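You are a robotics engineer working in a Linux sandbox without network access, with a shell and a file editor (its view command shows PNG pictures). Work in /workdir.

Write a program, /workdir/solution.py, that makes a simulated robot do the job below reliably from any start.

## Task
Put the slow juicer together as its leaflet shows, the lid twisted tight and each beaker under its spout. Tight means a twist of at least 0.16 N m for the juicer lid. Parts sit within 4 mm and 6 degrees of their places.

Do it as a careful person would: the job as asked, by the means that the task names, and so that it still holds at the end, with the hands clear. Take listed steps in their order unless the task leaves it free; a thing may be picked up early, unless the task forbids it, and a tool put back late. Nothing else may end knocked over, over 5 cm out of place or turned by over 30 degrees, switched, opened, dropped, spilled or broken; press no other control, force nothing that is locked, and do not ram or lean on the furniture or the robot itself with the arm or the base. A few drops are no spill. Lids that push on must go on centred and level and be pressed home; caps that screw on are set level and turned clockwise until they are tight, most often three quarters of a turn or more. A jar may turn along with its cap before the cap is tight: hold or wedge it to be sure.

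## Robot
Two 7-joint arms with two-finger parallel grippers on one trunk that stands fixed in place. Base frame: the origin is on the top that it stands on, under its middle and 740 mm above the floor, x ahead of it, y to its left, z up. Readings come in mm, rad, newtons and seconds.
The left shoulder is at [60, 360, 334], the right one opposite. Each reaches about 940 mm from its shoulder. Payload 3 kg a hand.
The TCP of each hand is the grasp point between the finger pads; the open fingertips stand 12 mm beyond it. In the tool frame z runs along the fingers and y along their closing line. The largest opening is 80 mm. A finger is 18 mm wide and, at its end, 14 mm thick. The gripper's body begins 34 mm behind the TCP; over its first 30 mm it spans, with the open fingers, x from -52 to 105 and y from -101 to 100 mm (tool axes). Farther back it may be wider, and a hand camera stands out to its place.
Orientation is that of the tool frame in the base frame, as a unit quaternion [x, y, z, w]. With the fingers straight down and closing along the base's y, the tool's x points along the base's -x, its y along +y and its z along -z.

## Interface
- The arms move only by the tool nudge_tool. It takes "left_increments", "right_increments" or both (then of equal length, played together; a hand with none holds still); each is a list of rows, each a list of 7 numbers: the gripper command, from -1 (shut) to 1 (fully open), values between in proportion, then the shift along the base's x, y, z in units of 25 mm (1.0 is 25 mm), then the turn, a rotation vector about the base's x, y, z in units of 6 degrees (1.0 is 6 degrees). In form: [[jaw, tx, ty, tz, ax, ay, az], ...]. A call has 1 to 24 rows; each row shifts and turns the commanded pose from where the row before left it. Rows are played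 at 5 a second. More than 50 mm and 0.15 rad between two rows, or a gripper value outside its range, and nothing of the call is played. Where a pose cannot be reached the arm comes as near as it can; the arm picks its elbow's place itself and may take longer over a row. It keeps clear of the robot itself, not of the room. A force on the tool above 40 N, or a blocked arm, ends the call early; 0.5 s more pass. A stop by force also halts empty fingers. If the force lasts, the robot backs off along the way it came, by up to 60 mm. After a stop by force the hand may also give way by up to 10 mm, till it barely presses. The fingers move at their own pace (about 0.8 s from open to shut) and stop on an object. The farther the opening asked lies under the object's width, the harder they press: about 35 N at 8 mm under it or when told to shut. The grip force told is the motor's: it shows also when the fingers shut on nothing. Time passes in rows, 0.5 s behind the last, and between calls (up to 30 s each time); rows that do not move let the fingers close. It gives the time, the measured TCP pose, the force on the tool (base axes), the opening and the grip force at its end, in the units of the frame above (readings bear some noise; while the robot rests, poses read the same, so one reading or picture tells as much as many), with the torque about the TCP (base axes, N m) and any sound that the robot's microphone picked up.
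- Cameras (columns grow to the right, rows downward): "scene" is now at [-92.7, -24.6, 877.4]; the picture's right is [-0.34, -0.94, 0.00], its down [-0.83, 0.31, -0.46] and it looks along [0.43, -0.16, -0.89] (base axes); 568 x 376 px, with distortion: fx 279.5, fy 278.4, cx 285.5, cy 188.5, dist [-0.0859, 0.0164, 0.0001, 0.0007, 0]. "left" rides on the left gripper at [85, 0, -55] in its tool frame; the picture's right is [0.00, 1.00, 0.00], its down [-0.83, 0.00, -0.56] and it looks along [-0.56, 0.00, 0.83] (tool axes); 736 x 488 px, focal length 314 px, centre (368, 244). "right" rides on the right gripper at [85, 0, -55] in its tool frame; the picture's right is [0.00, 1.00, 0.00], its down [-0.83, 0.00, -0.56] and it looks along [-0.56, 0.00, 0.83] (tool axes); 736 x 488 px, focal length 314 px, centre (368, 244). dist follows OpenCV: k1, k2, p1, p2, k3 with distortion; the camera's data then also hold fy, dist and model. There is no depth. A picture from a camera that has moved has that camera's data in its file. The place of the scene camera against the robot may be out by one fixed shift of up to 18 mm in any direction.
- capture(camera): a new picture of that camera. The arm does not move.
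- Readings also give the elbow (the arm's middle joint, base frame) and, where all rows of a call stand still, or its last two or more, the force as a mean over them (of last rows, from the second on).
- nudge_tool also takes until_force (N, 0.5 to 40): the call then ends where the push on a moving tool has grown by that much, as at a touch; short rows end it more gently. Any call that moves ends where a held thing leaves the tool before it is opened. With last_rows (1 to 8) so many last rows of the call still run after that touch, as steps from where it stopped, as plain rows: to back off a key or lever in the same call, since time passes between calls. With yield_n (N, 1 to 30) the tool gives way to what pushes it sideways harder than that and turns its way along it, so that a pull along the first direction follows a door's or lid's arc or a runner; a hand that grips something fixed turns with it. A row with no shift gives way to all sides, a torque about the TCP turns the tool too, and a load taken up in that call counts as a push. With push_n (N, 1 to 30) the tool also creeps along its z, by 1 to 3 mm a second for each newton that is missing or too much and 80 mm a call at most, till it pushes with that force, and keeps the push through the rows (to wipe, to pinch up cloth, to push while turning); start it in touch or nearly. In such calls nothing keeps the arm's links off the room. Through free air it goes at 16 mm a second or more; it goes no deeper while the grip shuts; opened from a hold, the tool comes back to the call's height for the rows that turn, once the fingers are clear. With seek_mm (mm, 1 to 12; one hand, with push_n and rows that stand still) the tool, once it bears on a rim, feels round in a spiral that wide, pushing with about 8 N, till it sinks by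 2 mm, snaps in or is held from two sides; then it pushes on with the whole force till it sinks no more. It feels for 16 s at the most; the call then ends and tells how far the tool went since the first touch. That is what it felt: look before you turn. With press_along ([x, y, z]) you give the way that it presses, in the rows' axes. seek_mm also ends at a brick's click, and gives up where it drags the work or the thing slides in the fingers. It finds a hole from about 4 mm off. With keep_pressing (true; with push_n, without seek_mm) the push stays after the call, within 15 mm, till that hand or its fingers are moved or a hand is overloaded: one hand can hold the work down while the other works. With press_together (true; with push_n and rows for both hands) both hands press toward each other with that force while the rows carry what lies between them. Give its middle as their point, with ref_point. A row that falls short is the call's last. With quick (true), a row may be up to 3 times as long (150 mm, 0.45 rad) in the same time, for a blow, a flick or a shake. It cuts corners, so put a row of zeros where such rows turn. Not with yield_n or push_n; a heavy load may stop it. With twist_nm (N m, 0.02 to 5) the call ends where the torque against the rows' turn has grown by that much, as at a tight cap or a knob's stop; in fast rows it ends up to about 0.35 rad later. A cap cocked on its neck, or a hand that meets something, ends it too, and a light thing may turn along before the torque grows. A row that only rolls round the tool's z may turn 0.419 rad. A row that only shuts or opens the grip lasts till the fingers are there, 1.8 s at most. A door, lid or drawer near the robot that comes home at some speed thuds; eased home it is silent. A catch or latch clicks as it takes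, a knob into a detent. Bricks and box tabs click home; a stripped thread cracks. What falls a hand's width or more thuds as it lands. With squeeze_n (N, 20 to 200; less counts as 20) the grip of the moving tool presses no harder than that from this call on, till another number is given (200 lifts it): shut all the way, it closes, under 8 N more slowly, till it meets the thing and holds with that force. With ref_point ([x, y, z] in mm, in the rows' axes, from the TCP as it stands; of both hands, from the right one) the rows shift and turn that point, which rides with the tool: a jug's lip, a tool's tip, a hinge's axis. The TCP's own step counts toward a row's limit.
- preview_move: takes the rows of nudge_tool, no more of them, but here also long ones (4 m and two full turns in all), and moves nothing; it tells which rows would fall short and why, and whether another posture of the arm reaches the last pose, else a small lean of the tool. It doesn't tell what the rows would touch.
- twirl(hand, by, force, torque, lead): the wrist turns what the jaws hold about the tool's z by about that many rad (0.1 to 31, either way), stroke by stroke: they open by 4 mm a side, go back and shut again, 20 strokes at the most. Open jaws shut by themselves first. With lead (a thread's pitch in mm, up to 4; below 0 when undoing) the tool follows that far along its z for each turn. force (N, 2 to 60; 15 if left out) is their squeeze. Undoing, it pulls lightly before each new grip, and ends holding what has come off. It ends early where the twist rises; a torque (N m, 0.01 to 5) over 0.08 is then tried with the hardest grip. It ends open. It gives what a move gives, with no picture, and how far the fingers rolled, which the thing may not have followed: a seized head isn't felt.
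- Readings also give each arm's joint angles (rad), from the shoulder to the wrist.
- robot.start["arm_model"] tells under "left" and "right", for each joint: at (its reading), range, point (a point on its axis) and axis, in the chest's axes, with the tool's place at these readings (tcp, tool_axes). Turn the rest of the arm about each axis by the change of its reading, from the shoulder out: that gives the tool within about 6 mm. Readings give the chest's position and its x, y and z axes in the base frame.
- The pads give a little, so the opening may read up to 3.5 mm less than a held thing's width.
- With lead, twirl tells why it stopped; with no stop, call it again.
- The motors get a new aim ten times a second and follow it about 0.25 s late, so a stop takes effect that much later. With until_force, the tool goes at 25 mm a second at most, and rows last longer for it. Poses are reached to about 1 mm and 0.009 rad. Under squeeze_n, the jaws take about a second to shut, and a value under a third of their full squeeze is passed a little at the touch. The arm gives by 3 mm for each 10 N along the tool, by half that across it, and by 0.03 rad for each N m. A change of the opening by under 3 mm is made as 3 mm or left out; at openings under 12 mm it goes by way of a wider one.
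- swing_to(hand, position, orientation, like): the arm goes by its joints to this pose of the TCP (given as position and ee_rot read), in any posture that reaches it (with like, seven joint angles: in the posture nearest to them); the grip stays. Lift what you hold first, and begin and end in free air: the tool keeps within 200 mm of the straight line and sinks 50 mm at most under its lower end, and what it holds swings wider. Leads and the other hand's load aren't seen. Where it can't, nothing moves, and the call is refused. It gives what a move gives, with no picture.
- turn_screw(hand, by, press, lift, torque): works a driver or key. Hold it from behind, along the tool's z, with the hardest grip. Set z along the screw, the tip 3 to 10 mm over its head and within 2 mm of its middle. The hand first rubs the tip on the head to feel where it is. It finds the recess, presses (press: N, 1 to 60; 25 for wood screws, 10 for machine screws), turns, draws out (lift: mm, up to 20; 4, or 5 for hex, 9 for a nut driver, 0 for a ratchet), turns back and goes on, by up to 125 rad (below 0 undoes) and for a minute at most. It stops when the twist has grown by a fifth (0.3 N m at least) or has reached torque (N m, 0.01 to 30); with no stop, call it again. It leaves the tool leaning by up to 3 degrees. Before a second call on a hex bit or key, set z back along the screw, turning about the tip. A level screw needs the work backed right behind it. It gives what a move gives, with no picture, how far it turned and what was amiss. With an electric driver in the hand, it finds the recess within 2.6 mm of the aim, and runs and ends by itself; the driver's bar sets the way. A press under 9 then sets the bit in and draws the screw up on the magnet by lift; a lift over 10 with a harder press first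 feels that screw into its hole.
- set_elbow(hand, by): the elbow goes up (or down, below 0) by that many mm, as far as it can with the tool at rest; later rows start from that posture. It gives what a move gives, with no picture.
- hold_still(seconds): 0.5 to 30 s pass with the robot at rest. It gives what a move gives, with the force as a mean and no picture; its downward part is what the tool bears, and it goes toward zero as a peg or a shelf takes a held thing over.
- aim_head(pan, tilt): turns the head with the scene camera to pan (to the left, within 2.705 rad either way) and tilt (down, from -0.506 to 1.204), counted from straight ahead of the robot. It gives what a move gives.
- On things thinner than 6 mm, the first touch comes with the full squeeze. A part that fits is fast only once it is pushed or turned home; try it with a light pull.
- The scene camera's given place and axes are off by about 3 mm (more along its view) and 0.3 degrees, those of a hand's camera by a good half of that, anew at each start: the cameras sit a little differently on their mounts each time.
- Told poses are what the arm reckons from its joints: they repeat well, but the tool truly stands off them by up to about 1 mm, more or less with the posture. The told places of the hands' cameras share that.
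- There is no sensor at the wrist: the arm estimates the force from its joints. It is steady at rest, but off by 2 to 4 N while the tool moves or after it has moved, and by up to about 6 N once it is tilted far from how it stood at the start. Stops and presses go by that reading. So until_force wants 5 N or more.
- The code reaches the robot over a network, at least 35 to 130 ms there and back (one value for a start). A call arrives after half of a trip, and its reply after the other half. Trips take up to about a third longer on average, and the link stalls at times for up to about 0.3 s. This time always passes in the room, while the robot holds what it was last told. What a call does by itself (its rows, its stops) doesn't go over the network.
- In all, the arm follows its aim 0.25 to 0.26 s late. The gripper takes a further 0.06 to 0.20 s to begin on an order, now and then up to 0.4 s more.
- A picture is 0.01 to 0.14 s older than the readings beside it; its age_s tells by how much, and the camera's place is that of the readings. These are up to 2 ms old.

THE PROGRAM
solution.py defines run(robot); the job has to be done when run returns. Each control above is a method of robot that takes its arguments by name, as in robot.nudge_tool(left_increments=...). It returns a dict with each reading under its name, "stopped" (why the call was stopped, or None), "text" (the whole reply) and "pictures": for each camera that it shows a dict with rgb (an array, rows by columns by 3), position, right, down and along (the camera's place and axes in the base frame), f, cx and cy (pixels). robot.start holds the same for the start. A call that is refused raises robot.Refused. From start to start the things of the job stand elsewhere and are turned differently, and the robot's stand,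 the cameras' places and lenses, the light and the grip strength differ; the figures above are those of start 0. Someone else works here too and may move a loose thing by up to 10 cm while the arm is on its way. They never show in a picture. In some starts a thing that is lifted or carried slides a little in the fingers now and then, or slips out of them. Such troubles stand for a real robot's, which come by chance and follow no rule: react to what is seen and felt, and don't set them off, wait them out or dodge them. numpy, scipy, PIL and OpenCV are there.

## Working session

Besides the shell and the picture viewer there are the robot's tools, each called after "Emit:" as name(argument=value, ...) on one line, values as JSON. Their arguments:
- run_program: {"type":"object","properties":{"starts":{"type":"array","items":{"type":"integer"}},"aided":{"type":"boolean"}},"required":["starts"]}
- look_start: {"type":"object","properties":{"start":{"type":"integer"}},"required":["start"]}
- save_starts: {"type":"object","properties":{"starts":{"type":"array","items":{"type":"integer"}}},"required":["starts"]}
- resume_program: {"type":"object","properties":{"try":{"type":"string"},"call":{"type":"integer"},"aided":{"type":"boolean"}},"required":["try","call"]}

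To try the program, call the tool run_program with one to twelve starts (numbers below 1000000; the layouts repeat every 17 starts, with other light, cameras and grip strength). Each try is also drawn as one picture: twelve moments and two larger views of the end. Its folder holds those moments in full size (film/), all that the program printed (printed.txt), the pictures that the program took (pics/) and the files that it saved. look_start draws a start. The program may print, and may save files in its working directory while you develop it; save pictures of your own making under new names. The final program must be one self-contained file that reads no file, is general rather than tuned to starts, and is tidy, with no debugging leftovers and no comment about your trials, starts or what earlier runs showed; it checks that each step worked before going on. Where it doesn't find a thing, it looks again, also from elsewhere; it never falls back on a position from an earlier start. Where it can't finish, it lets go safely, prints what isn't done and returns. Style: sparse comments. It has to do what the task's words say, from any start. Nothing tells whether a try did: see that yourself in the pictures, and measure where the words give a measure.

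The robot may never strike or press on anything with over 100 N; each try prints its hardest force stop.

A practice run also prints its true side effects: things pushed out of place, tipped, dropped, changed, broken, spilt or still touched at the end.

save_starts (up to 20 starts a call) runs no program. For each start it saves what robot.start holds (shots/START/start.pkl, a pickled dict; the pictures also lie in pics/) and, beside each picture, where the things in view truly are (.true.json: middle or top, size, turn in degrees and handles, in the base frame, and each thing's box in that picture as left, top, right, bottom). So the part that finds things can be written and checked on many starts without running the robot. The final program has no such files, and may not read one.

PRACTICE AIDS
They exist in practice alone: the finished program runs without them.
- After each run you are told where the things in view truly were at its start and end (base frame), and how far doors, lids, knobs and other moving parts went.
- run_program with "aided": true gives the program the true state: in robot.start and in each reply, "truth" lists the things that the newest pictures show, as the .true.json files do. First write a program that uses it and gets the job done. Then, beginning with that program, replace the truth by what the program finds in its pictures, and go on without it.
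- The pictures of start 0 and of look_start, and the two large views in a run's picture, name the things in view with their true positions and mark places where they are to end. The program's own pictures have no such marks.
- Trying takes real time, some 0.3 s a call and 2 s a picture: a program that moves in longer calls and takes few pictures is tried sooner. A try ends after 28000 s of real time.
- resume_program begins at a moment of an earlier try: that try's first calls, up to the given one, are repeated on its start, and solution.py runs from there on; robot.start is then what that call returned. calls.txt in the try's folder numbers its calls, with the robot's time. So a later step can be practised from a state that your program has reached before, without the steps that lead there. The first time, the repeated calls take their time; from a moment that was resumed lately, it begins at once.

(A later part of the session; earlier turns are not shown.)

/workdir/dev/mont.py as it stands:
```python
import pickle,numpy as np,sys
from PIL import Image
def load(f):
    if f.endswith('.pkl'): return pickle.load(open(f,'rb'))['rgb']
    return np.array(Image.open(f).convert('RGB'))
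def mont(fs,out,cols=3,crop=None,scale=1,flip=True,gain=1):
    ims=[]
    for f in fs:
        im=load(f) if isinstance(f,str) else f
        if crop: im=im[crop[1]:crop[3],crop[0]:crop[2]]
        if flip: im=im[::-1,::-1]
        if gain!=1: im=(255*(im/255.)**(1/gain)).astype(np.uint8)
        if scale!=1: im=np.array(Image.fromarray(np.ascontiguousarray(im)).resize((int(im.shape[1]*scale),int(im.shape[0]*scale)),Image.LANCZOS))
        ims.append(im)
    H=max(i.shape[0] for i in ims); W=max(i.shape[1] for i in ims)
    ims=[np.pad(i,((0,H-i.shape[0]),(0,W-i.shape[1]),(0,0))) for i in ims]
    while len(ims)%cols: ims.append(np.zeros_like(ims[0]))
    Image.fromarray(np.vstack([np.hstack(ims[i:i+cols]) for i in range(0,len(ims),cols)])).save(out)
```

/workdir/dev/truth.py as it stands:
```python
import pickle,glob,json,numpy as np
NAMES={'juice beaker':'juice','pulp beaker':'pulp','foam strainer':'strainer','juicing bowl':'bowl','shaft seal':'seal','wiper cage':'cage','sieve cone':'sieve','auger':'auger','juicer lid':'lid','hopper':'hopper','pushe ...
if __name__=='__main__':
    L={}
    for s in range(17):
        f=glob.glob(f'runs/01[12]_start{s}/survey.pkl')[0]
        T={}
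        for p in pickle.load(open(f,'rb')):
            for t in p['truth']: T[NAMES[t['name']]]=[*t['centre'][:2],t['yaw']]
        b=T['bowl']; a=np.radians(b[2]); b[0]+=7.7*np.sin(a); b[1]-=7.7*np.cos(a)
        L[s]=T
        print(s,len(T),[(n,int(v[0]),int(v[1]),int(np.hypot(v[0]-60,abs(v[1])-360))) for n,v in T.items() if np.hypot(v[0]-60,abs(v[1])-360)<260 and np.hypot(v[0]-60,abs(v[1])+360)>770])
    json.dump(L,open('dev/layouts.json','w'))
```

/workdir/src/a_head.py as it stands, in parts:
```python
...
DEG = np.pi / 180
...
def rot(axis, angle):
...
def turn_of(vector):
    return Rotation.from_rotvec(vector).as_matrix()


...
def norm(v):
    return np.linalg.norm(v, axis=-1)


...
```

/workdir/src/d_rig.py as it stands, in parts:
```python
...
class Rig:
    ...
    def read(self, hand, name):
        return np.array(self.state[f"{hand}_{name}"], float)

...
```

```bash
cd /workdir && cat runs/022_start9/debug.txt | cut -c1-330 | sed 's/array//g; s/  */ /g' | grep -v '^right\|^chest'; tail -2 runs/022_start9/calls.txt
```

```text
{'name': 'juicer lid', 'centre': [372.0, 14.0, 190.0], 'size': [124.0, 124.0, 92.0], 'yaw': -32.0, 'tilt': 0, 'foot_top_z': [144.0, 236.0]}
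16 29.0 ('[372.1 13.7 220.1] F[-0.9 -1.1 5.2] T[ 0.08 -0.07 0.14] o42.6 g26', '', []) -48.0 -89.0 -90.0
16 12.9 ('[371.9 13.7 219.6] F[ 0.2 -1.4 5.7] T[ 0.2 -0.01 0.02] o42.6 g26', '', []) -64.0 -90.0 -90.0
16 -3.1 ('[372.4 13.8 219.3] F[-0.7 -0.1 3.6] T[-0.1 0.08 -0.08] o42.6 g25', '', []) -80.0 -90.0 -90.0
16 -19.2 ('[372.5 13.7 219. ] F[-0.5 -1.7 3.7] T[0.26 0.08 0.09] o42.6 g26', '', []) -96.0 -90.0 -90.0
16 -35.2 ('[372.3 13.8 218.6] F[-1.1 -0.7 3.9] T[ 0.3 -0.05 0.03] o42.6 g26', '', []) -112.0 -90.0 -90.0
16 -51.0 ('[372.3 13.8 218.2] F[ 0. -2.5 4.2] T[ 0.45 -0.03 0.15] o42.6 g25', '', []) -128.0 -90.0 -90.0
16 -67.0 ('[372.1 14. 217.8] F[ 0.6 -2.1 2.6] T[ 0.03 -0.12 0.05] o42.6 g26', '', []) -144.0 -90.0 -90.0
16 -83.1 ('[372. 13.6 217.6] F[-0.4 -0.3 5.6] T[0.07 0.09 0.07] o42.6 g26', '', []) -160.0 -90.0 -90.0
16 -98.9 ('[372. 13.8 217.2] F[-1.3 -1.6 3.7] T[ 0.16 -0.06 -0.02] o42.6 g25', '', []) -175.0 -90.0 -90.0
3 -101.8 ('[372. 13.9 217.2] F[-0.7 -1.4 5.4] T[ 0.24 0.06 -0.01] o42.6 g26', '', []) -178.0 -90.0 -90.0
3 -105.1 ('[372. 13.9 217.1] F[-0.7 -1.4 4.7] T[ 0.2 0.06 -0.06] o42.6 g25', '', []) 178.0 -90.0 -90.0
3 -107.9 ('[372. 14.2 216.8] F[-1.8 -1.2 5.4] T[ 0.16 -0.05 -0.03] o42.6 g26', '', []) 176.0 -90.0 -90.0
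3 -110.8 ('[372. 14.3 216.8] F[ 0.3 -1.9 2.6] T[0.15 0.01 0.01] o42.6 g25', '', []) 173.0 -90.0 -90.0
3 -113.8 ('[371.8 14.1 216.7] F[-2.2 2.1 4.9] T[ 0.15 -0.13 0.19] o42.6 g26', '', []) 170.0 -90.0 -90.0
3 -116.9 ('[371.8 14.2 216.7] F[-1.7 1.3 5.5] T[ 0.32 -0.04 0.12] o42.6 g26', '', []) 167.0 -90.0 -90.0
3 -119.8 ('[371.8 14.4 216.6] F[-1.1 0.3 3.6] T[ 0.16 -0.03 0.16] o42.6 g25', '', []) 164.0 -90.0 -90.0
3 -122.7 ('[371.8 14.5 216.5] F[ 0.6 -0.2 1.3] T[0.14 0.15 0.18] o42.6 g26', '', []) 161.0 -90.0 -90.0
3 -125.5 ('[371.9 14.4 216.5] F[-1.9 1.7 3.2] T[ 0.24 -0.06 0.19] o42.6 g26', '', []) 158.0 -90.0 -90.0
3 -128.6 ('[372.2 14.2 216.6] F[-2.1 0.8 5.8] T[ 0.34 -0.14 0.09] o42.4 g26', '', []) 155.0 -90.0 -90.0
3 -131.7 ('[372.4 14.5 216.4] F[-1.9 1. 3.5] T[ 0.36 -0.18 0.12] o42.4 g25', '', []) 153.0 -90.0 -90.0
3 -134.7 ('[372.7 14.2 216.7] F[-1.2 0.2 2.8] T[ 0.18 -0.12 0.12] o42.4 g25', '', []) 150.0 -90.0 -90.0
3 -137.5 ('[372.8 14.3 216.7] F[-0.4 0.3 4. ] T[ 0.29 -0.05 0.28] o42.4 g25', '', []) 147.0 -90.0 -90.0
3 -139.7 ('[372.6 15.3 216.5] F[-0.7 1.6 3.7] T[ 0.4 -0.2 0.59] o42.4 g25', '', []) 146.0 -91.0 -90.0
3 -142.6 ('[372.9 14.8 216.6] F[-1.2 2.4 4.3] T[ 0.19 -0.15 0.58] o42.9 g26', '', []) 146.0 -91.0 -90.0
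3 -145.7 ('[373.2 14.8 216.4] F[1.9 1.5 3.7] T[0.19 0.09 0.57] o43.4 g26', '', []) 146.0 -92.0 -90.0
3 -148.7 ('[373.4 13.9 216.4] F[1.6 0. 3.3] T[ 0.1 -0.03 0.63] o43.7 g26', '', []) 146.0 -92.0 -90.0
3 -152.1 ('[373.1 13.6 216.3] F[0.7 1.2 5.6] T[-0.02 -0.14 0.53] o43.7 g26', '', []) 145.0 -92.0 -90.0
time: 404.6
left_position: [373.1, 13.6, 216.3]
left_ee_rot: [0.857, -0.516, 0.003, 0.001]
left_force: [0.7, 1.2, 5.6]
left_mean force: [1.02, 0.56, 4.32]
left_torque: [-0.02, -0.14, 0.53]
left_opening: 43.7
left_grasp_force: 25.6
left_joint angles: [0.597, -0.07, 0.239, 2.482, 0.024, 0.721, -3.407]
left_elbow: [97.0, 310.9, 655.0]
time: 407.4
left_position: [373.1, 13.6, 216.2]
left_ee_rot: [0.856, -0.516, 0.003, 0.001]
left_force: [0.6, 1.4, 5.6]
left_mean force: [0.74, 1.22, 5.5]
left_torque: [-0.05, -0.13, 0.43]
left_opening: 43.7
left_grasp_force: 26.1
left_joint angles: [0.597, -0.07, 0.239, 2.484, 0.026, 0.721, -3.41]
left_elbow: [97.0, 310.9, 655.0]
-3 -150.3 ('[372. 13. 216.2] F[0.1 0.2 5.8] T[ 0.04 0.09 -0.14] o43.7 g26', '', []) 147.0 -90.0 -90.0
-3 -147.6 ('[372. 12.6 216.2] F[ 0.4 -3. 5.8] T[ 0.22 -0.04 -0.38] o43.7 g26', '', []) 150.0 -89.0 -90.0
-3 -144.9 ('[372.1 12.5 216.3] F[ 1. -0.7 7.5] T[-0.04 -0.15 -0.25] o43.7 g26', '', []) 153.0 -89.0 -90.0
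-3 -141.8 ('[372.2 12.5 216.3] F[ 0.2 -2.1 6.9] T[ 0.07 -0.11 -0.22] o43.7 g26', '', []) 156.0 -89.0 -90.0
-3 -138.9 ('[372.3 12.6 216.4] F[-0.2 -2.7 6.6] T[ 0.06 -0.08 -0.14] o43.7 g26', '', []) 159.0 -89.0 -90.0
-3 -135.6 ('[372.3 12.6 216.5] F[-0.3 -1.5 7.3] T[-0.01 -0.04 -0.04] o43.7 g26', '', []) 162.0 -89.0 -90.0
329 421.6 s nudge_tool
330 421.7 s capture
```

```bash
cd /workdir && python - <<'EOF'
import sys; sys.path.insert(0,'dev')
from mont import *
P=pickle.load(open('runs/011_start6/survey.pkl','rb'))
mont([p['rgb'] for p in P[1:7]],'/tmp/m.png',cols=2,flip=True)
EOF
```

```text
(no output)
```

View /tmp/m.png

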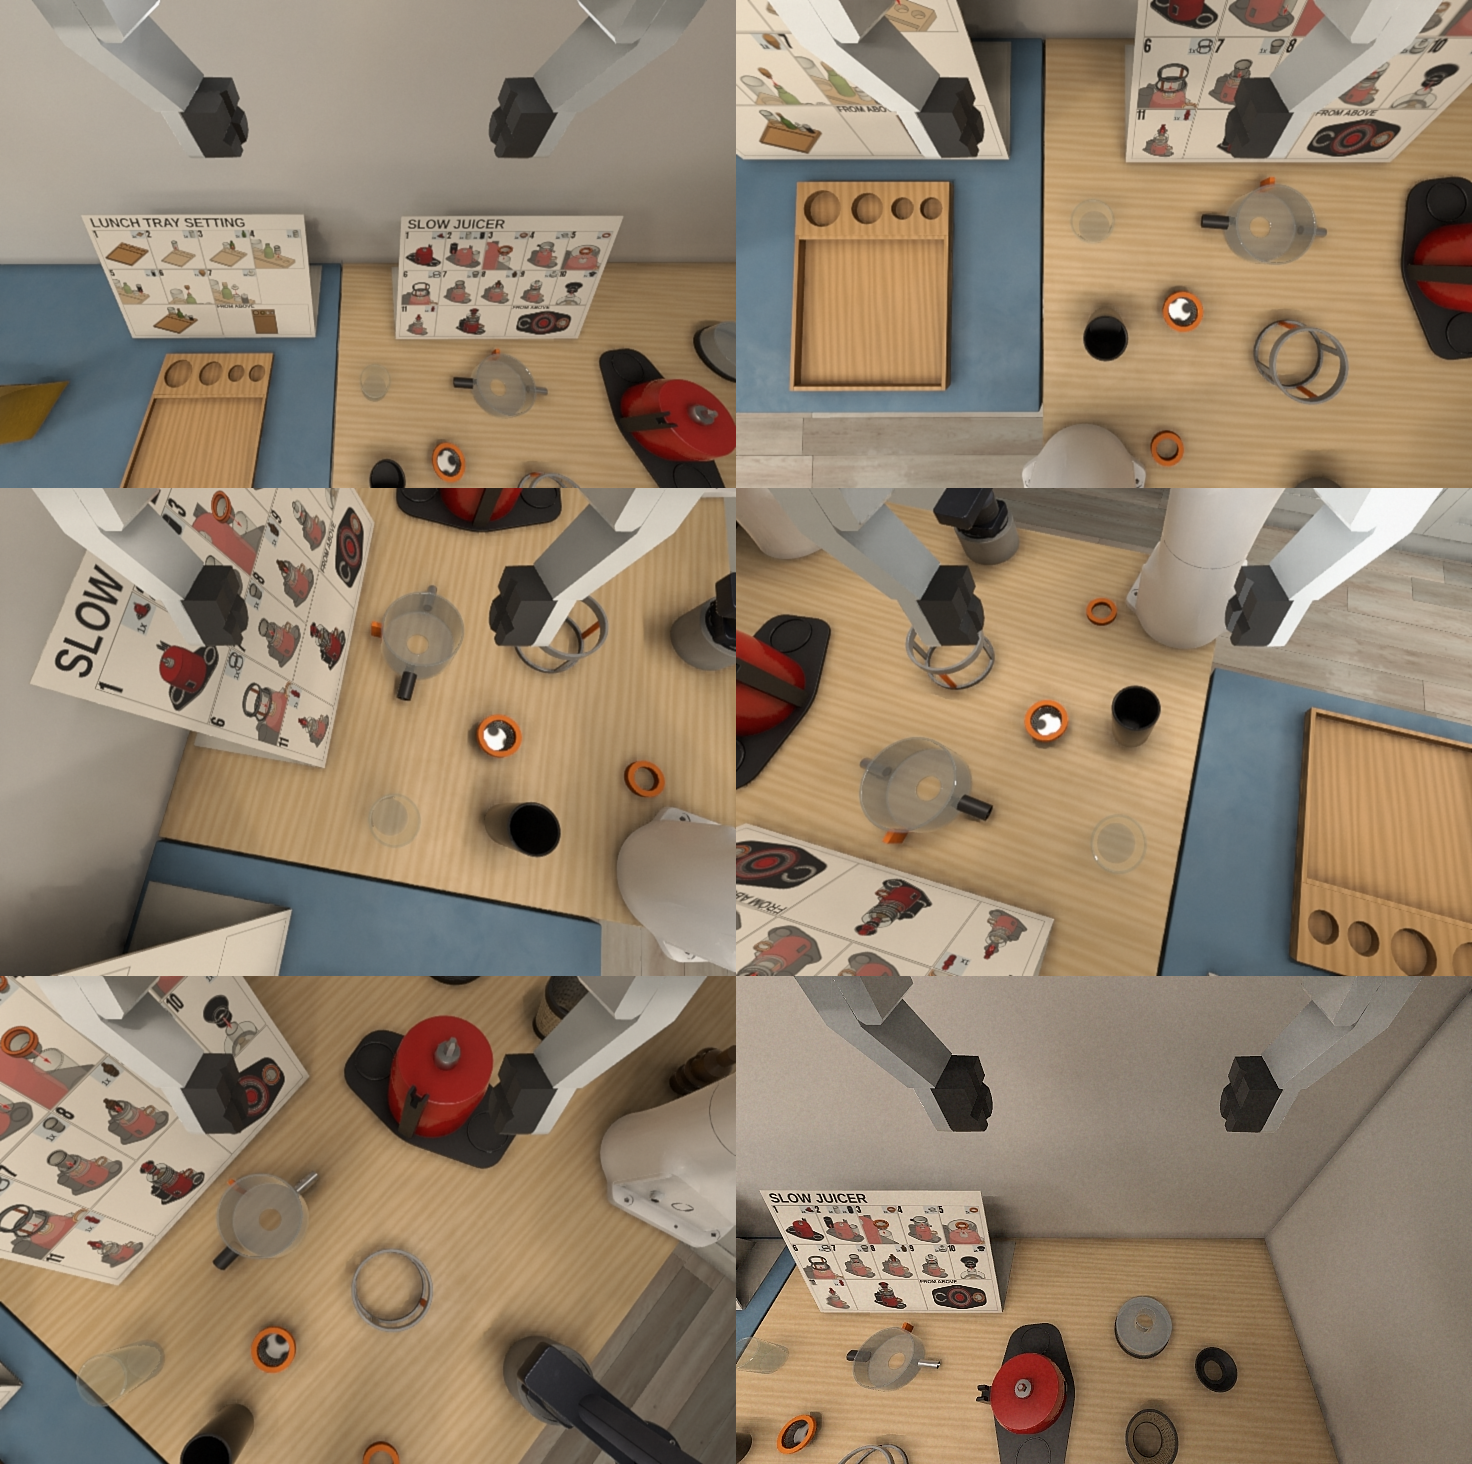

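```bash
cd /workdir && python - <<'EOF'
import sys; sys.path.insert(0,'dev')
from mont import *
d='runs/018_start9/'
for k,names in enumerate([['juice','pulp','strainer','bowl','seal'],['cage','sieve','auger','lid','hopper','pusher']]):
    mont([d+f'{n}_{s}.pkl' for n in names for s in ('hover','around','over','done')],f'/tmp/m{k}.png',cols=4,scale=0.58)
EOF
```

```text
(no output)
```

View /tmp/m0.png

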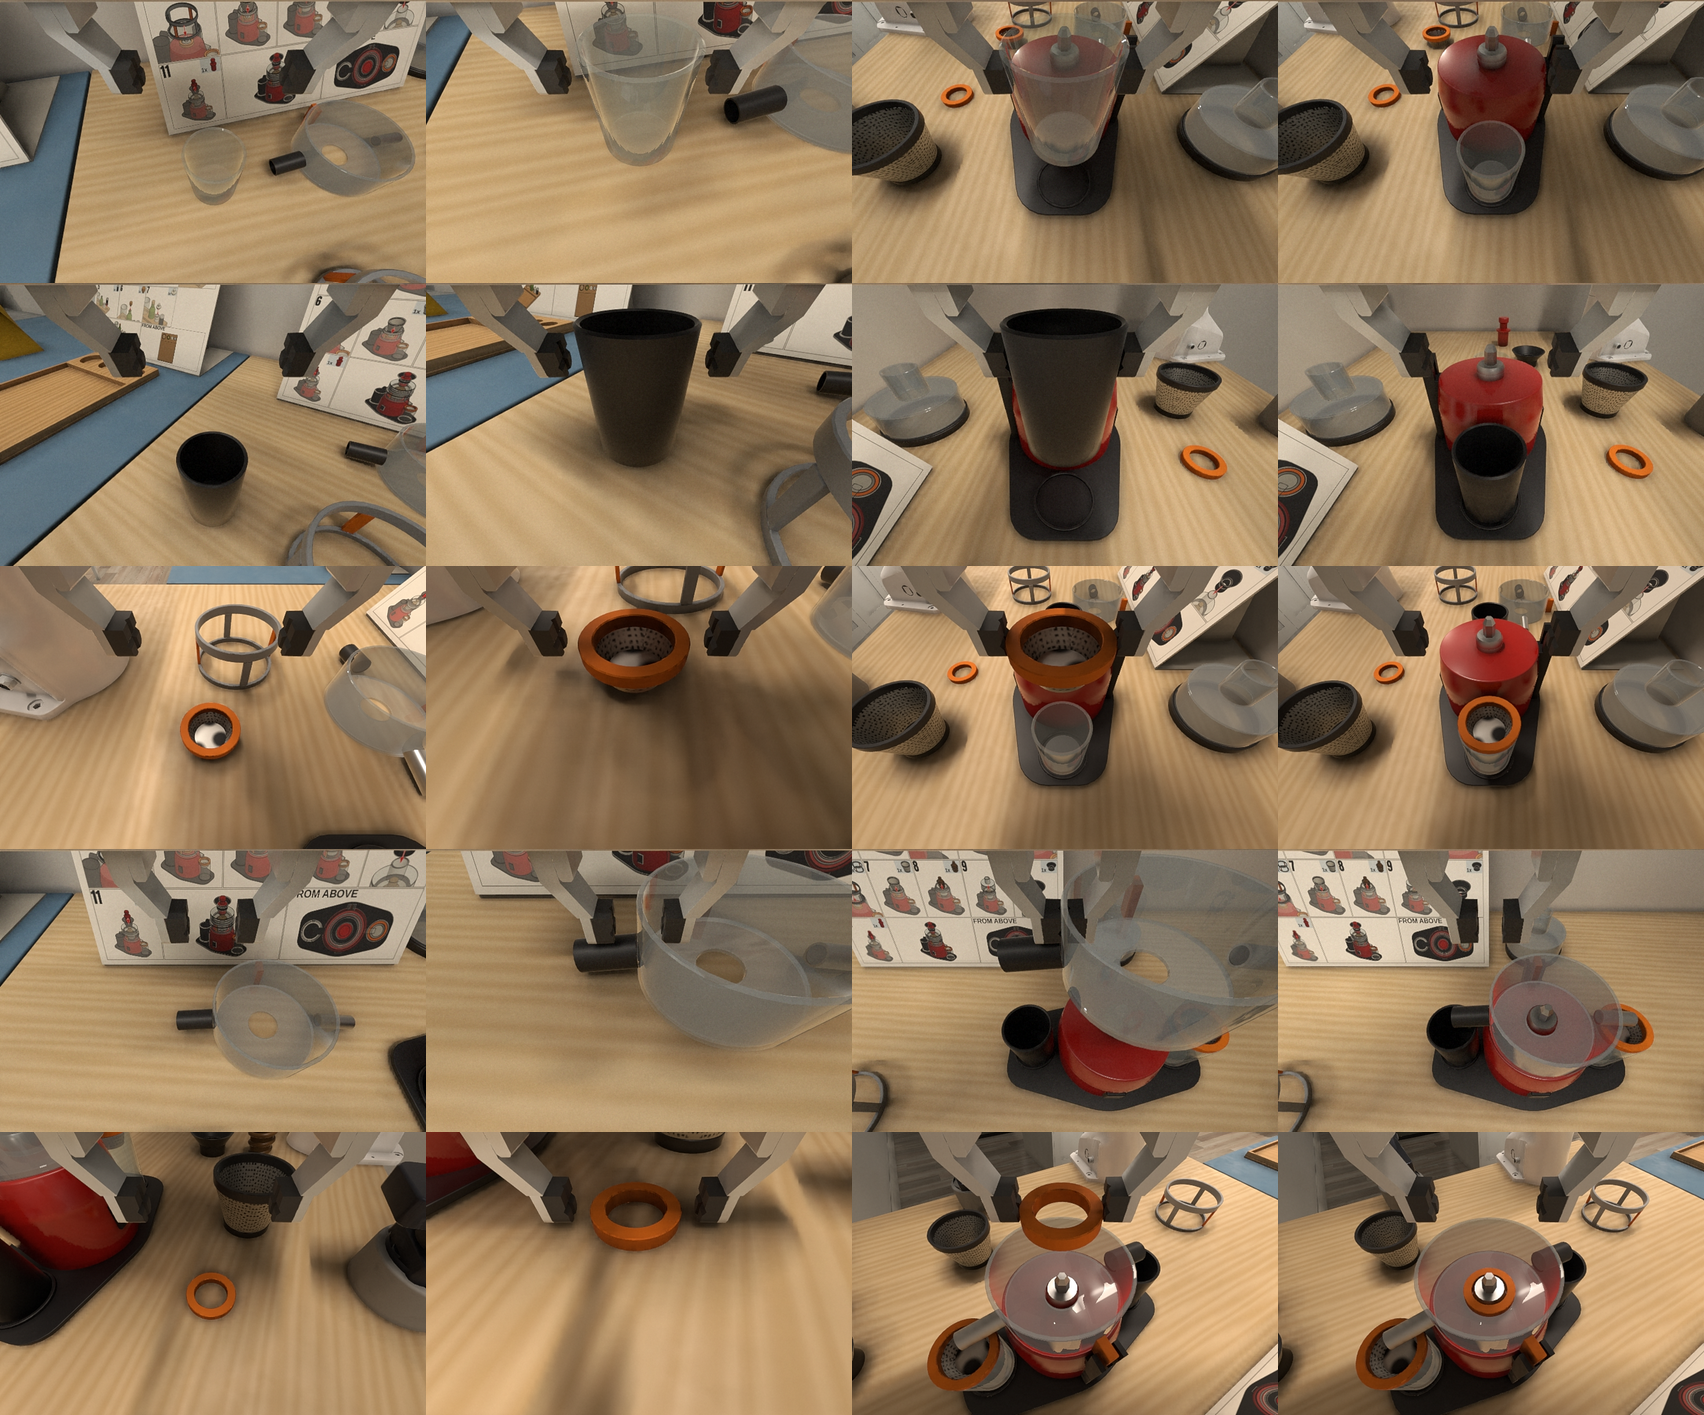

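View /tmp/m1.png

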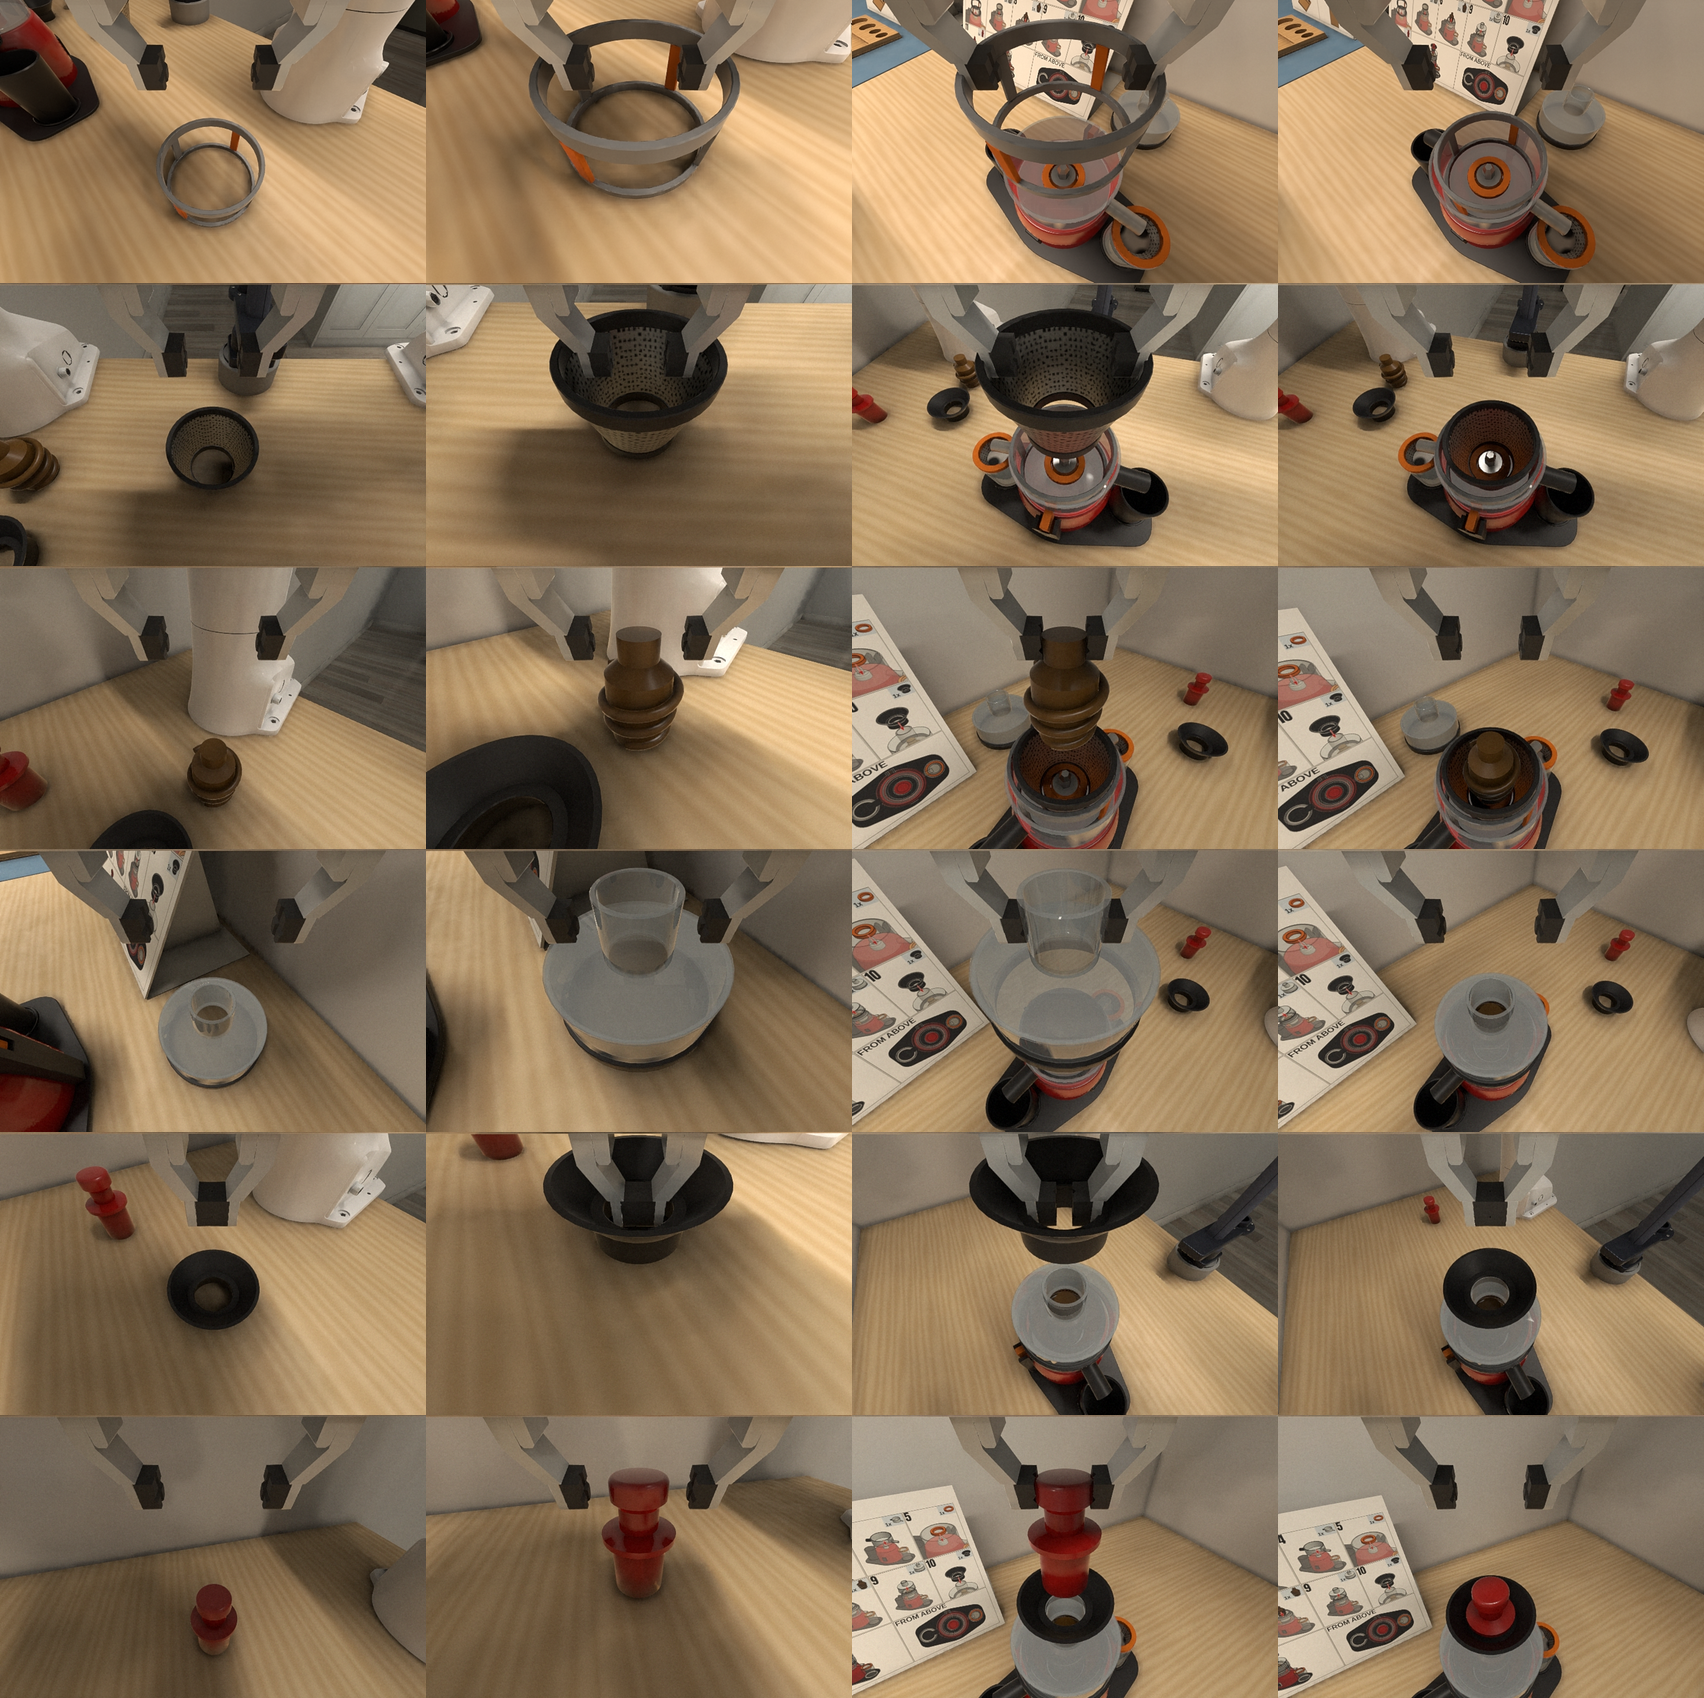

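```bash
cd /workdir && cat > dev/v0.py <<'EOF'
import sys,json,time,pickle,glob
exec(''.join(open(f'/workdir/src/{n}.py').read() for n in 'a_head dbg'.split()))
from PIL import Image
sys.path.insert(0,'/workdir/dev')
from truth import NAMES
from mont import mont

class View:
    def __init__(self, p, corr=np.zeros(6)):
        self.p=p; self.rgb=p['rgb']
        self.axes0=np.array([p['right'],p['down'],p['along']],float).T; self.pos0=np.array(p['position'],float)
        self.set(corr)
        img=cv2.GaussianBlur(np.log(p['rgb'].astype(np.float32)+20),(0,0),0.8)
        self.gx=cv2.Sobel(img,-1,1,0)/8; self.gy=cv2.Sobel(img,-1,0,1)/8
        xx,yy,xy=(self.gx**2).sum(2),(self.gy**2).sum(2),(self.gx*self.gy).sum(2)
        lvl=cv2.GaussianBlur(xx+yy,(0,0),2.0)+2*np.median(xx+yy)
        self.T=np.dstack([xx,yy,xy]); self.Q=np.dstack([(xx-yy)/lvl,2*xy/lvl])
    def set(self,c):
        self.axes=self.axes0@turn_of(c[3:]); self.position=self.pos0+self.axes0@c[:3]
    def project(self,P):
        c=(P-self.position)@self.axes
        return c[...,:2]/np.maximum(c[...,2:],1)*self.p['f']+[self.p['cx'],self.p['cy']]
def sample(img,uv):
    sh=uv.shape[:-1]; m=uv.reshape(-1,sh[-1],2).astype(np.float32)
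    return cv2.remap(img,m,None,cv2.INTER_LINEAR).reshape(*sh,-1)
def shaded(points, eye, walls):
    if not len(walls): return np.zeros(len(points),bool)
    r0,z0,r1,z1=walls.T; z1=np.where(z1==z0,z0+1e-3,z1); k=(r1-r0)/(z1-z0)
    d=eye-points; d/=norm(d)[:,None]
    a=r0+k*(points[:,2:]-z0); kd=k*d[:,2:]
    A=(d[:,:2]**2).sum(1)[:,None]-kd**2; B=(points[:,:2]*d[:,:2]).sum(1)[:,None]-a*kd; C=(points[:,:2]**2).sum(1)[:,None]-a**2
    with np.errstate(invalid='ignore',divide='ignore'):
        t=(-B+np.array([1,-1])[:,None,None]*np.sqrt(B*B-A*C))/A
        f=(points[:,2:]+t*d[:,2:]-z0)/(z1-z0)
        return ((t>0.8)&(f>=0)&(f<=1)).any((0,2))
def outline(shells, eye, spacing=2.5):
    """returns points, tangents, ids (vertex a, vertex b, frac)"""
    P=[];T=[];I=[];walls=[];base=0
    for col,prof in shells:
        prof=np.array(prof,float)
        for i,(r,z) in enumerate(prof):
            if r>0:
                n=max(16,int(2*np.pi*r/spacing)); a=np.arange(n)*2*np.pi/n
                P.append(np.c_[r*np.cos(a),r*np.sin(a),np.full(n,z)]);T.append(np.c_[-np.sin(a),np.cos(a),np.zeros(n)]);I.append(np.tile([base+i,base+i,0],(n,1)))
        for i,((r0,z0),(r1,z1)) in enumerate(zip(prof,prof[1:])):
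            if col!='clear': walls.append((r0,z0,r1,z1))
            if abs(z1-z0)>3:
                c=(r0+(r1-r0)/(z1-z0)*(eye[2]-z0))/np.hypot(*eye[:2])
                if abs(c)<1:
                    n=max(1,int(abs(z1-z0)/spacing)); f=(np.arange(n)+.5)/n
                    for s in (1,-1):
                        a=np.arctan2(eye[1],eye[0])+s*np.arccos(c); r=r0+f*(r1-r0)
                        P.append(np.c_[r*np.cos(a),r*np.sin(a),z0+f*(z1-z0)]); t=np.array([(r1-r0)*np.cos(a),(r1-r0)*np.sin(a),z1-z0]);T.append(np.tile(t/norm(t),(n,1)));I.append(np.c_[np.full(n,base+i),np.full(n,base+i+1),f])
        base+=len(prof)
    P,T,I=map(np.vstack,(P,T,I)); k=~shaded(P,eye,np.array(walls))
    return P[k],T[k],I[k]
def truepose(p,n):
    for t in p['truth']:
        if NAMES.get(t['name'])==n:
            pos=np.array([*t['centre'][:2],t['foot_top_z'][0]]); yaw=t['yaw']*DEG
            if n=='bowl': pos=pos+rot(2,yaw)@[0,-7.7,0]
            return pos,yaw,t['tilt']
def overlay(v,P,pad=12,size=560,gain=1.5):
    uv=v.project(P); lo=np.clip(uv.min(0)-pad,0,None); hi=np.minimum(uv.max(0)+pad,[735,487]); s=size/max(hi-lo)
    M=np.array([[s,0,-lo[0]*s],[0,s,-lo[1]*s]]); im=cv2.warpAffine((255*(v.rgb/255.)**(1/gain)).astype(np.uint8),M,(size,size),flags=cv2.INTER_CUBIC)
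    for u in (uv-lo)*s: cv2.circle(im,(int(u[0]*16),int(u[1]*16)),18,(0,255,0),-1,cv2.LINE_AA,4)
    return im
SH={
'base':[('red',[(66,7),(66,72),(59,100),(0,100)]),('metal',[(14.5,100),(14.5,112),(0,112)])],
'juice':[('clear',[(27.5,0),(30,76),(28,76),(25,4)])],
'pulp':[('black',[(0,0),(27.5,0),(30,80),(28,80),(25,4),(0,4)])],
'strainer':[('orange',[(24,16),(30,16),(30,24),(22.7,24),(22.7,16)]),('mesh',[(20,0),(24,16)])],
'bowl':[('clear',[(17,0),(58.3,0),(58.3,50),(55.8,50),(55.8,4),(17,4)])],
'seal':[('orange',[(16.5,0),(25,0),(25,9),(16.5,9),(16.5,0)])],
'cage':[('grey',[(49.4,46),(52.3,46),(52.3,58),(49.4,58),(49.4,46)]),('grey',[(49.4,0),(52.3,0),(52.3,5),(49.4,5),(49.4,0)])],
'sieve':[('black',[(40.3,60),(45,60),(45,70),(40.3,70),(40.3,60)]),('mesh',[(30,10),(42,60)]),('black',[(26.6,0),(32,0),(32,10),(26.6,10),(26.6,0)])],
'auger':[('brown',[(0,0),(17,0),(21,50),(12,60),(12,74),(0,74)])],
'lid':[('black',[(59,0),(62,0),(62,14),(59,14),(59,0)]),('clear',[(57.3,14),(57.3,52),(21.5,52),(21.5,92),(18.4,92),(18.4,50)])],
'hopper':[('black',[(23,0),(26,0),(26,16),(42,36),(38,36),(24.5,19),(18.5,19),(18.5,16),(23,16),(23,0)])],
'pusher':[('red',[(0,0),(17.3,0),(17.3,47),(23,47),(23,51),(11.5,51),(11.5,69),(15,69),(15,82),(0,82)])],
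}
EOF
cat > dev/v1.py <<'EOF'
exec(open('/workdir/dev/v0.py').read())
ims=[]
for n in sys.argv[1:]:
    for f in ([f'runs/018_start9/{n}_{s}.pkl' for s in ('hover','around','over')] if n!='base' else [f'runs/018_start9/{x}.pkl' for x in ('juice_done','pulp_done','strainer_done')]):
        p=pickle.load(open(f,'rb')); v=View(p); pos,yaw,_=truepose(p,n)
        P,T,I=outline(SH[n],v.position-pos); ims.append(overlay(v,P+pos,size=500))
mont(ims,'/tmp/m.png',cols=3)
EOF
python dev/v1.py base sieve auger hopper
```

```text
(no output)
```

View /tmp/m.png

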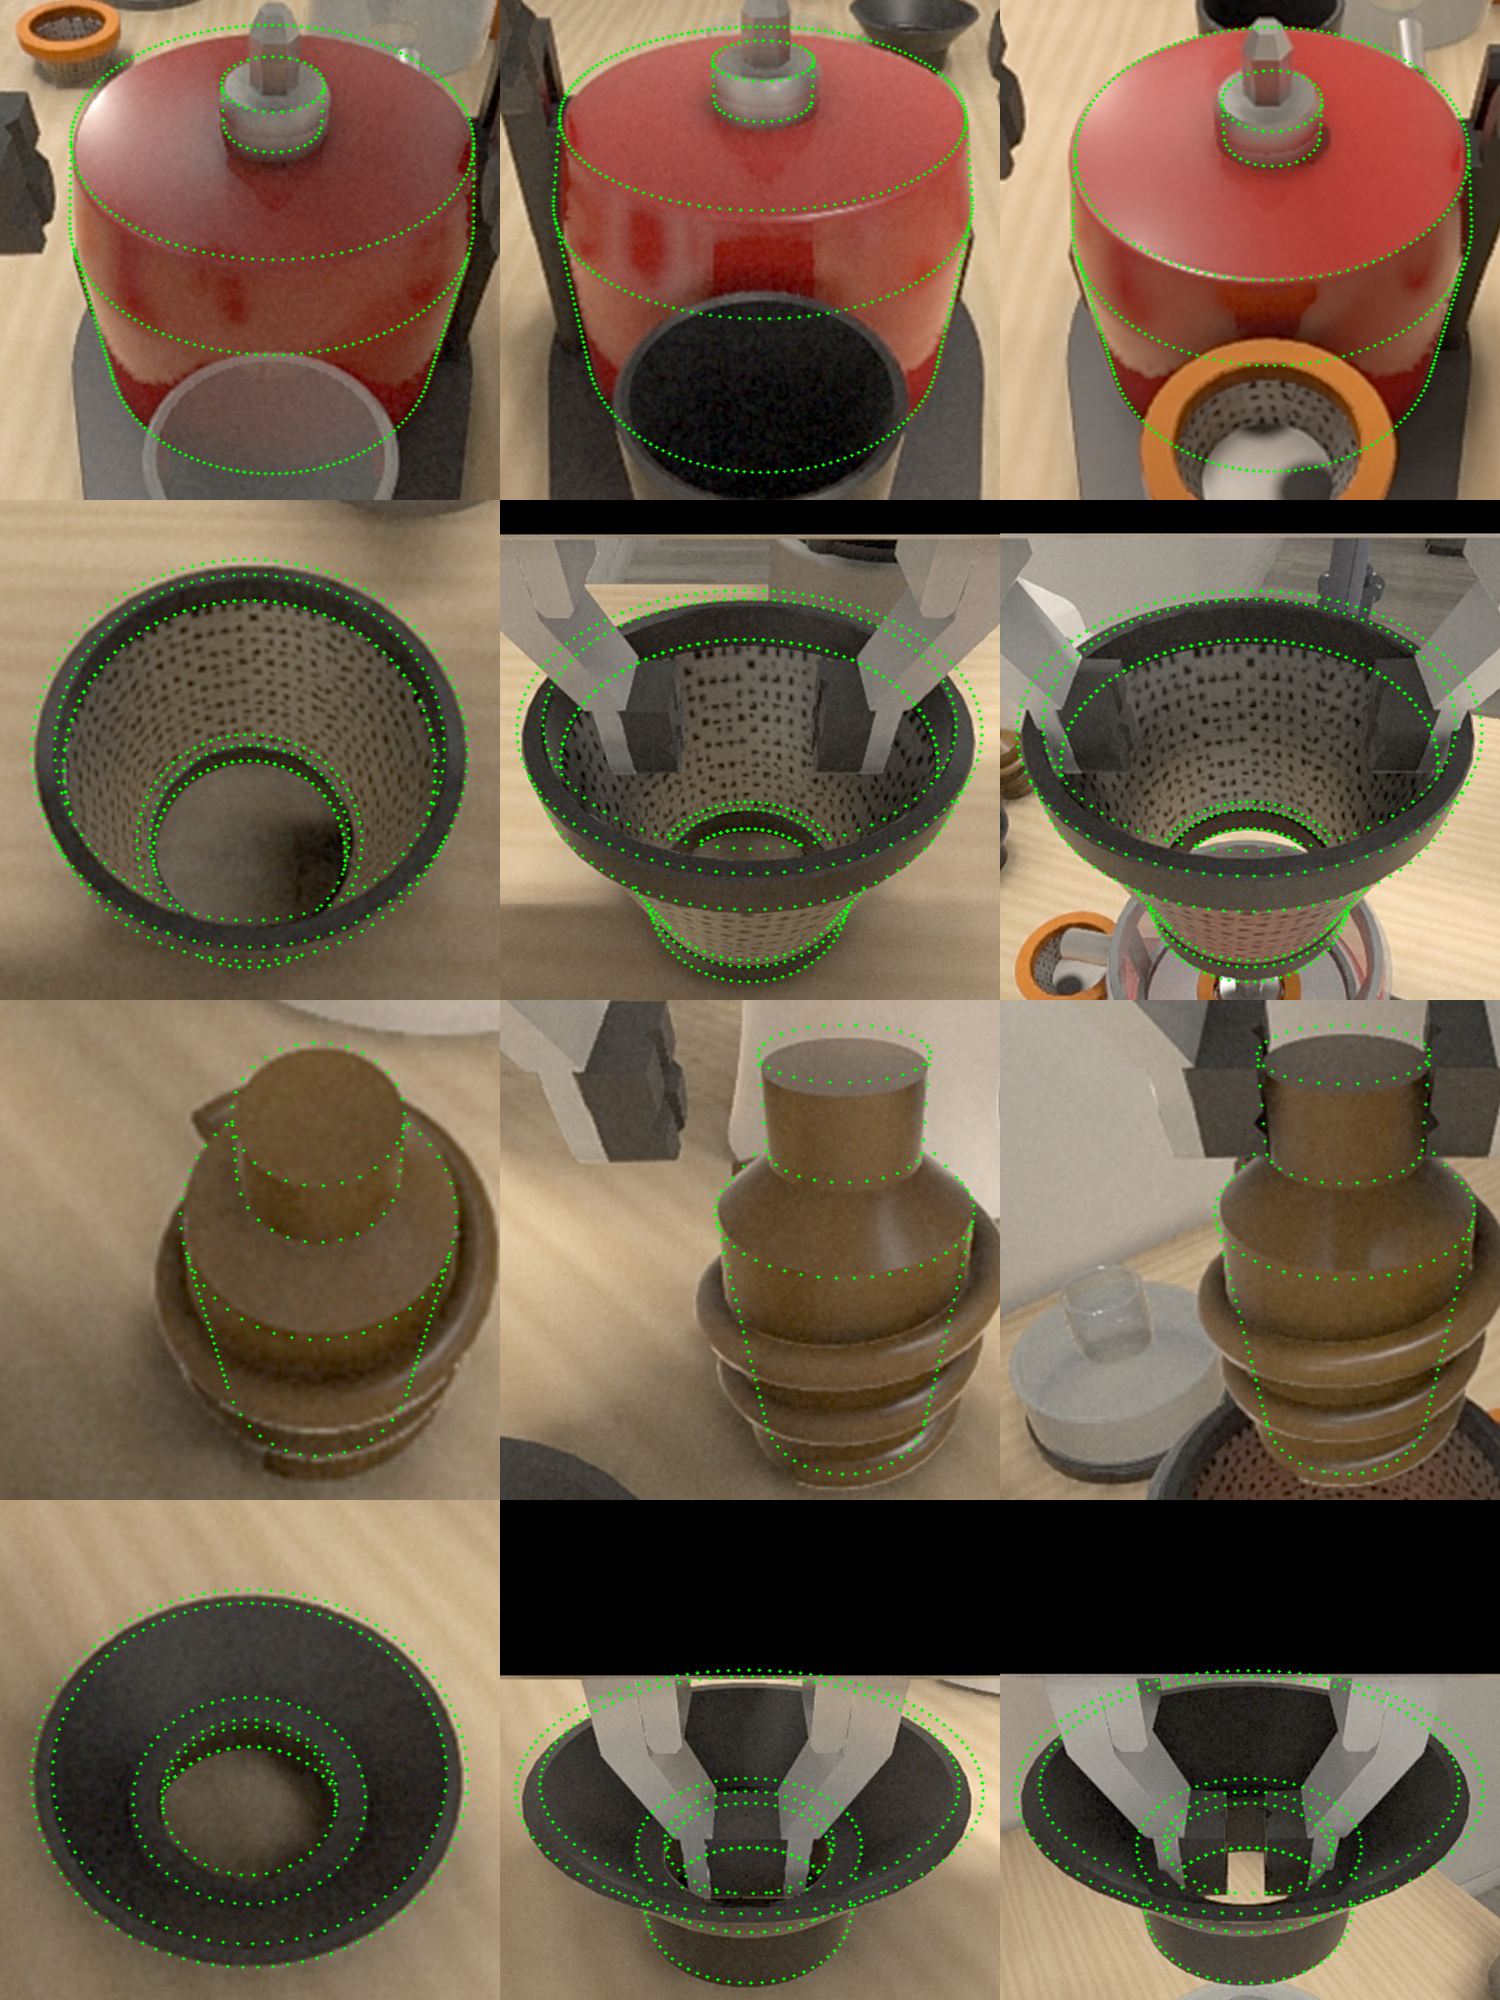

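```bash
cd /workdir && python - <<'EOF'
import pickle,glob,os
for d in ['004_start8','008_start7','008_start3','009_start15','010_start7','017_start9']:
    fs=sorted(glob.glob(f'runs/{d}/*.pkl')); p=pickle.load(open(fs[0],'rb'))
    print(d,len(fs),list(p.keys()),[os.path.basename(f)[:-4] for f in fs][:12], p.get('truth') and p['truth'][0])
EOF
```

```text
004_start8 36 ['position', 'right', 'down', 'along', 'f', 'cx', 'cy', 'age_s', 'rgb', 'truth'] ['auger0', 'auger1', 'auger2', 'foam_strainer0', 'foam_strainer1', 'foam_strainer2', 'hopper0', 'hopper1', 'hopper2', 'juice_beaker0', 'juice_beaker1', 'juice_beaker2'] {'name': 'juicer base', 'centre': [372.0, -85.0, 67.0], 'size': [284.0, 164.0, 134.0], 'yaw': -90.0, 'tilt': 0, 'foot_top_z': [0.0, 134.0]}
008_start7 56 ['position', 'right', 'down', 'along', 'f', 'cx', 'cy', 'age_s', 'rgb', 'truth'] ['auger_far', 'auger_far_st', 'auger_held', 'auger_side', 'auger_side_st', 'auger_top', 'auger_under', 'auger_under_st', 'foam strainer_far', 'foam strainer_far_st', 'foam strainer_held', 'foam strainer_side'] {'name': 'juicer base', 'centre': [351.0, -156.0, 67.0], 'size': [284.0, 164.0, 134.0], 'yaw': -92.0, 'tilt': 0, 'foot_top_z': [0.0, 134.0]}
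008_start3 32 ['position', 'right', 'down', 'along', 'f', 'cx', 'cy', 'age_s', 'rgb', 'truth'] ['pulp beaker_far', 'pulp beaker_far_st', 'pulp beaker_held', 'pulp beaker_side', 'pulp beaker_side_st', 'pulp beaker_top', 'pulp beaker_under', 'pulp beaker_under_st', 'pusher_far', 'pusher_far_st', 'pusher_held', 'pusher_side'] {'name': 'juicer base', 'centre': [220.0, -98.0, 67.0], 'size': [284.0, 164.0, 134.0], 'yaw': 175.0, 'tilt': 0, 'foot_top_z': [0.0, 134.0]}
009_start15 27 ['position', 'right', 'down', 'along', 'f', 'cx', 'cy', 'age_s', 'rgb', 'truth'] ['hopper_around', 'hopper_far', 'hopper_far_st', 'hopper_held', 'hopper_side', 'hopper_side_st', 'hopper_top', 'hopper_under', 'hopper_under_st', 'pusher_around', 'pusher_far', 'pusher_far_st'] {'name': 'juicer base', 'centre': [411.0, -170.0, 67.0], 'size': [284.0, 164.0, 134.0], 'yaw': -100.0, 'tilt': 0, 'foot_top_z': [0.0, 134.0]}
010_start7 9 ['position', 'right', 'down', 'along', 'f', 'cx', 'cy', 'age_s', 'rgb', 'truth'] ['left0', 'left1', 'left2', 'left3', 'right0', 'right1', 'right2', 'right3', 'scene'] {'name': 'juicer base', 'centre': [351.0, -156.0, 67.0], 'size': [284.0, 164.0, 134.0], 'yaw': -92.0, 'tilt': 0, 'foot_top_z': [0.0, 134.0]}
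017_start9 27 ['position', 'right', 'down', 'along', 'f', 'cx', 'cy', 'age_s', 'rgb', 'truth', 'hand', 'state'] ['bowl_around', 'bowl_done', 'bowl_held', 'bowl_hover', 'bowl_over', 'bowl_set', 'juice_around', 'juice_done', 'juice_held', 'juice_hover', 'juice_over', 'juice_set'] {'name': 'juicer base', 'centre': [372.0, 15.0, 67.0], 'size': [284.0, 164.0, 134.0], 'yaw': -90.0, 'tilt': 0, 'foot_top_z': [0.0, 134.0]}
```

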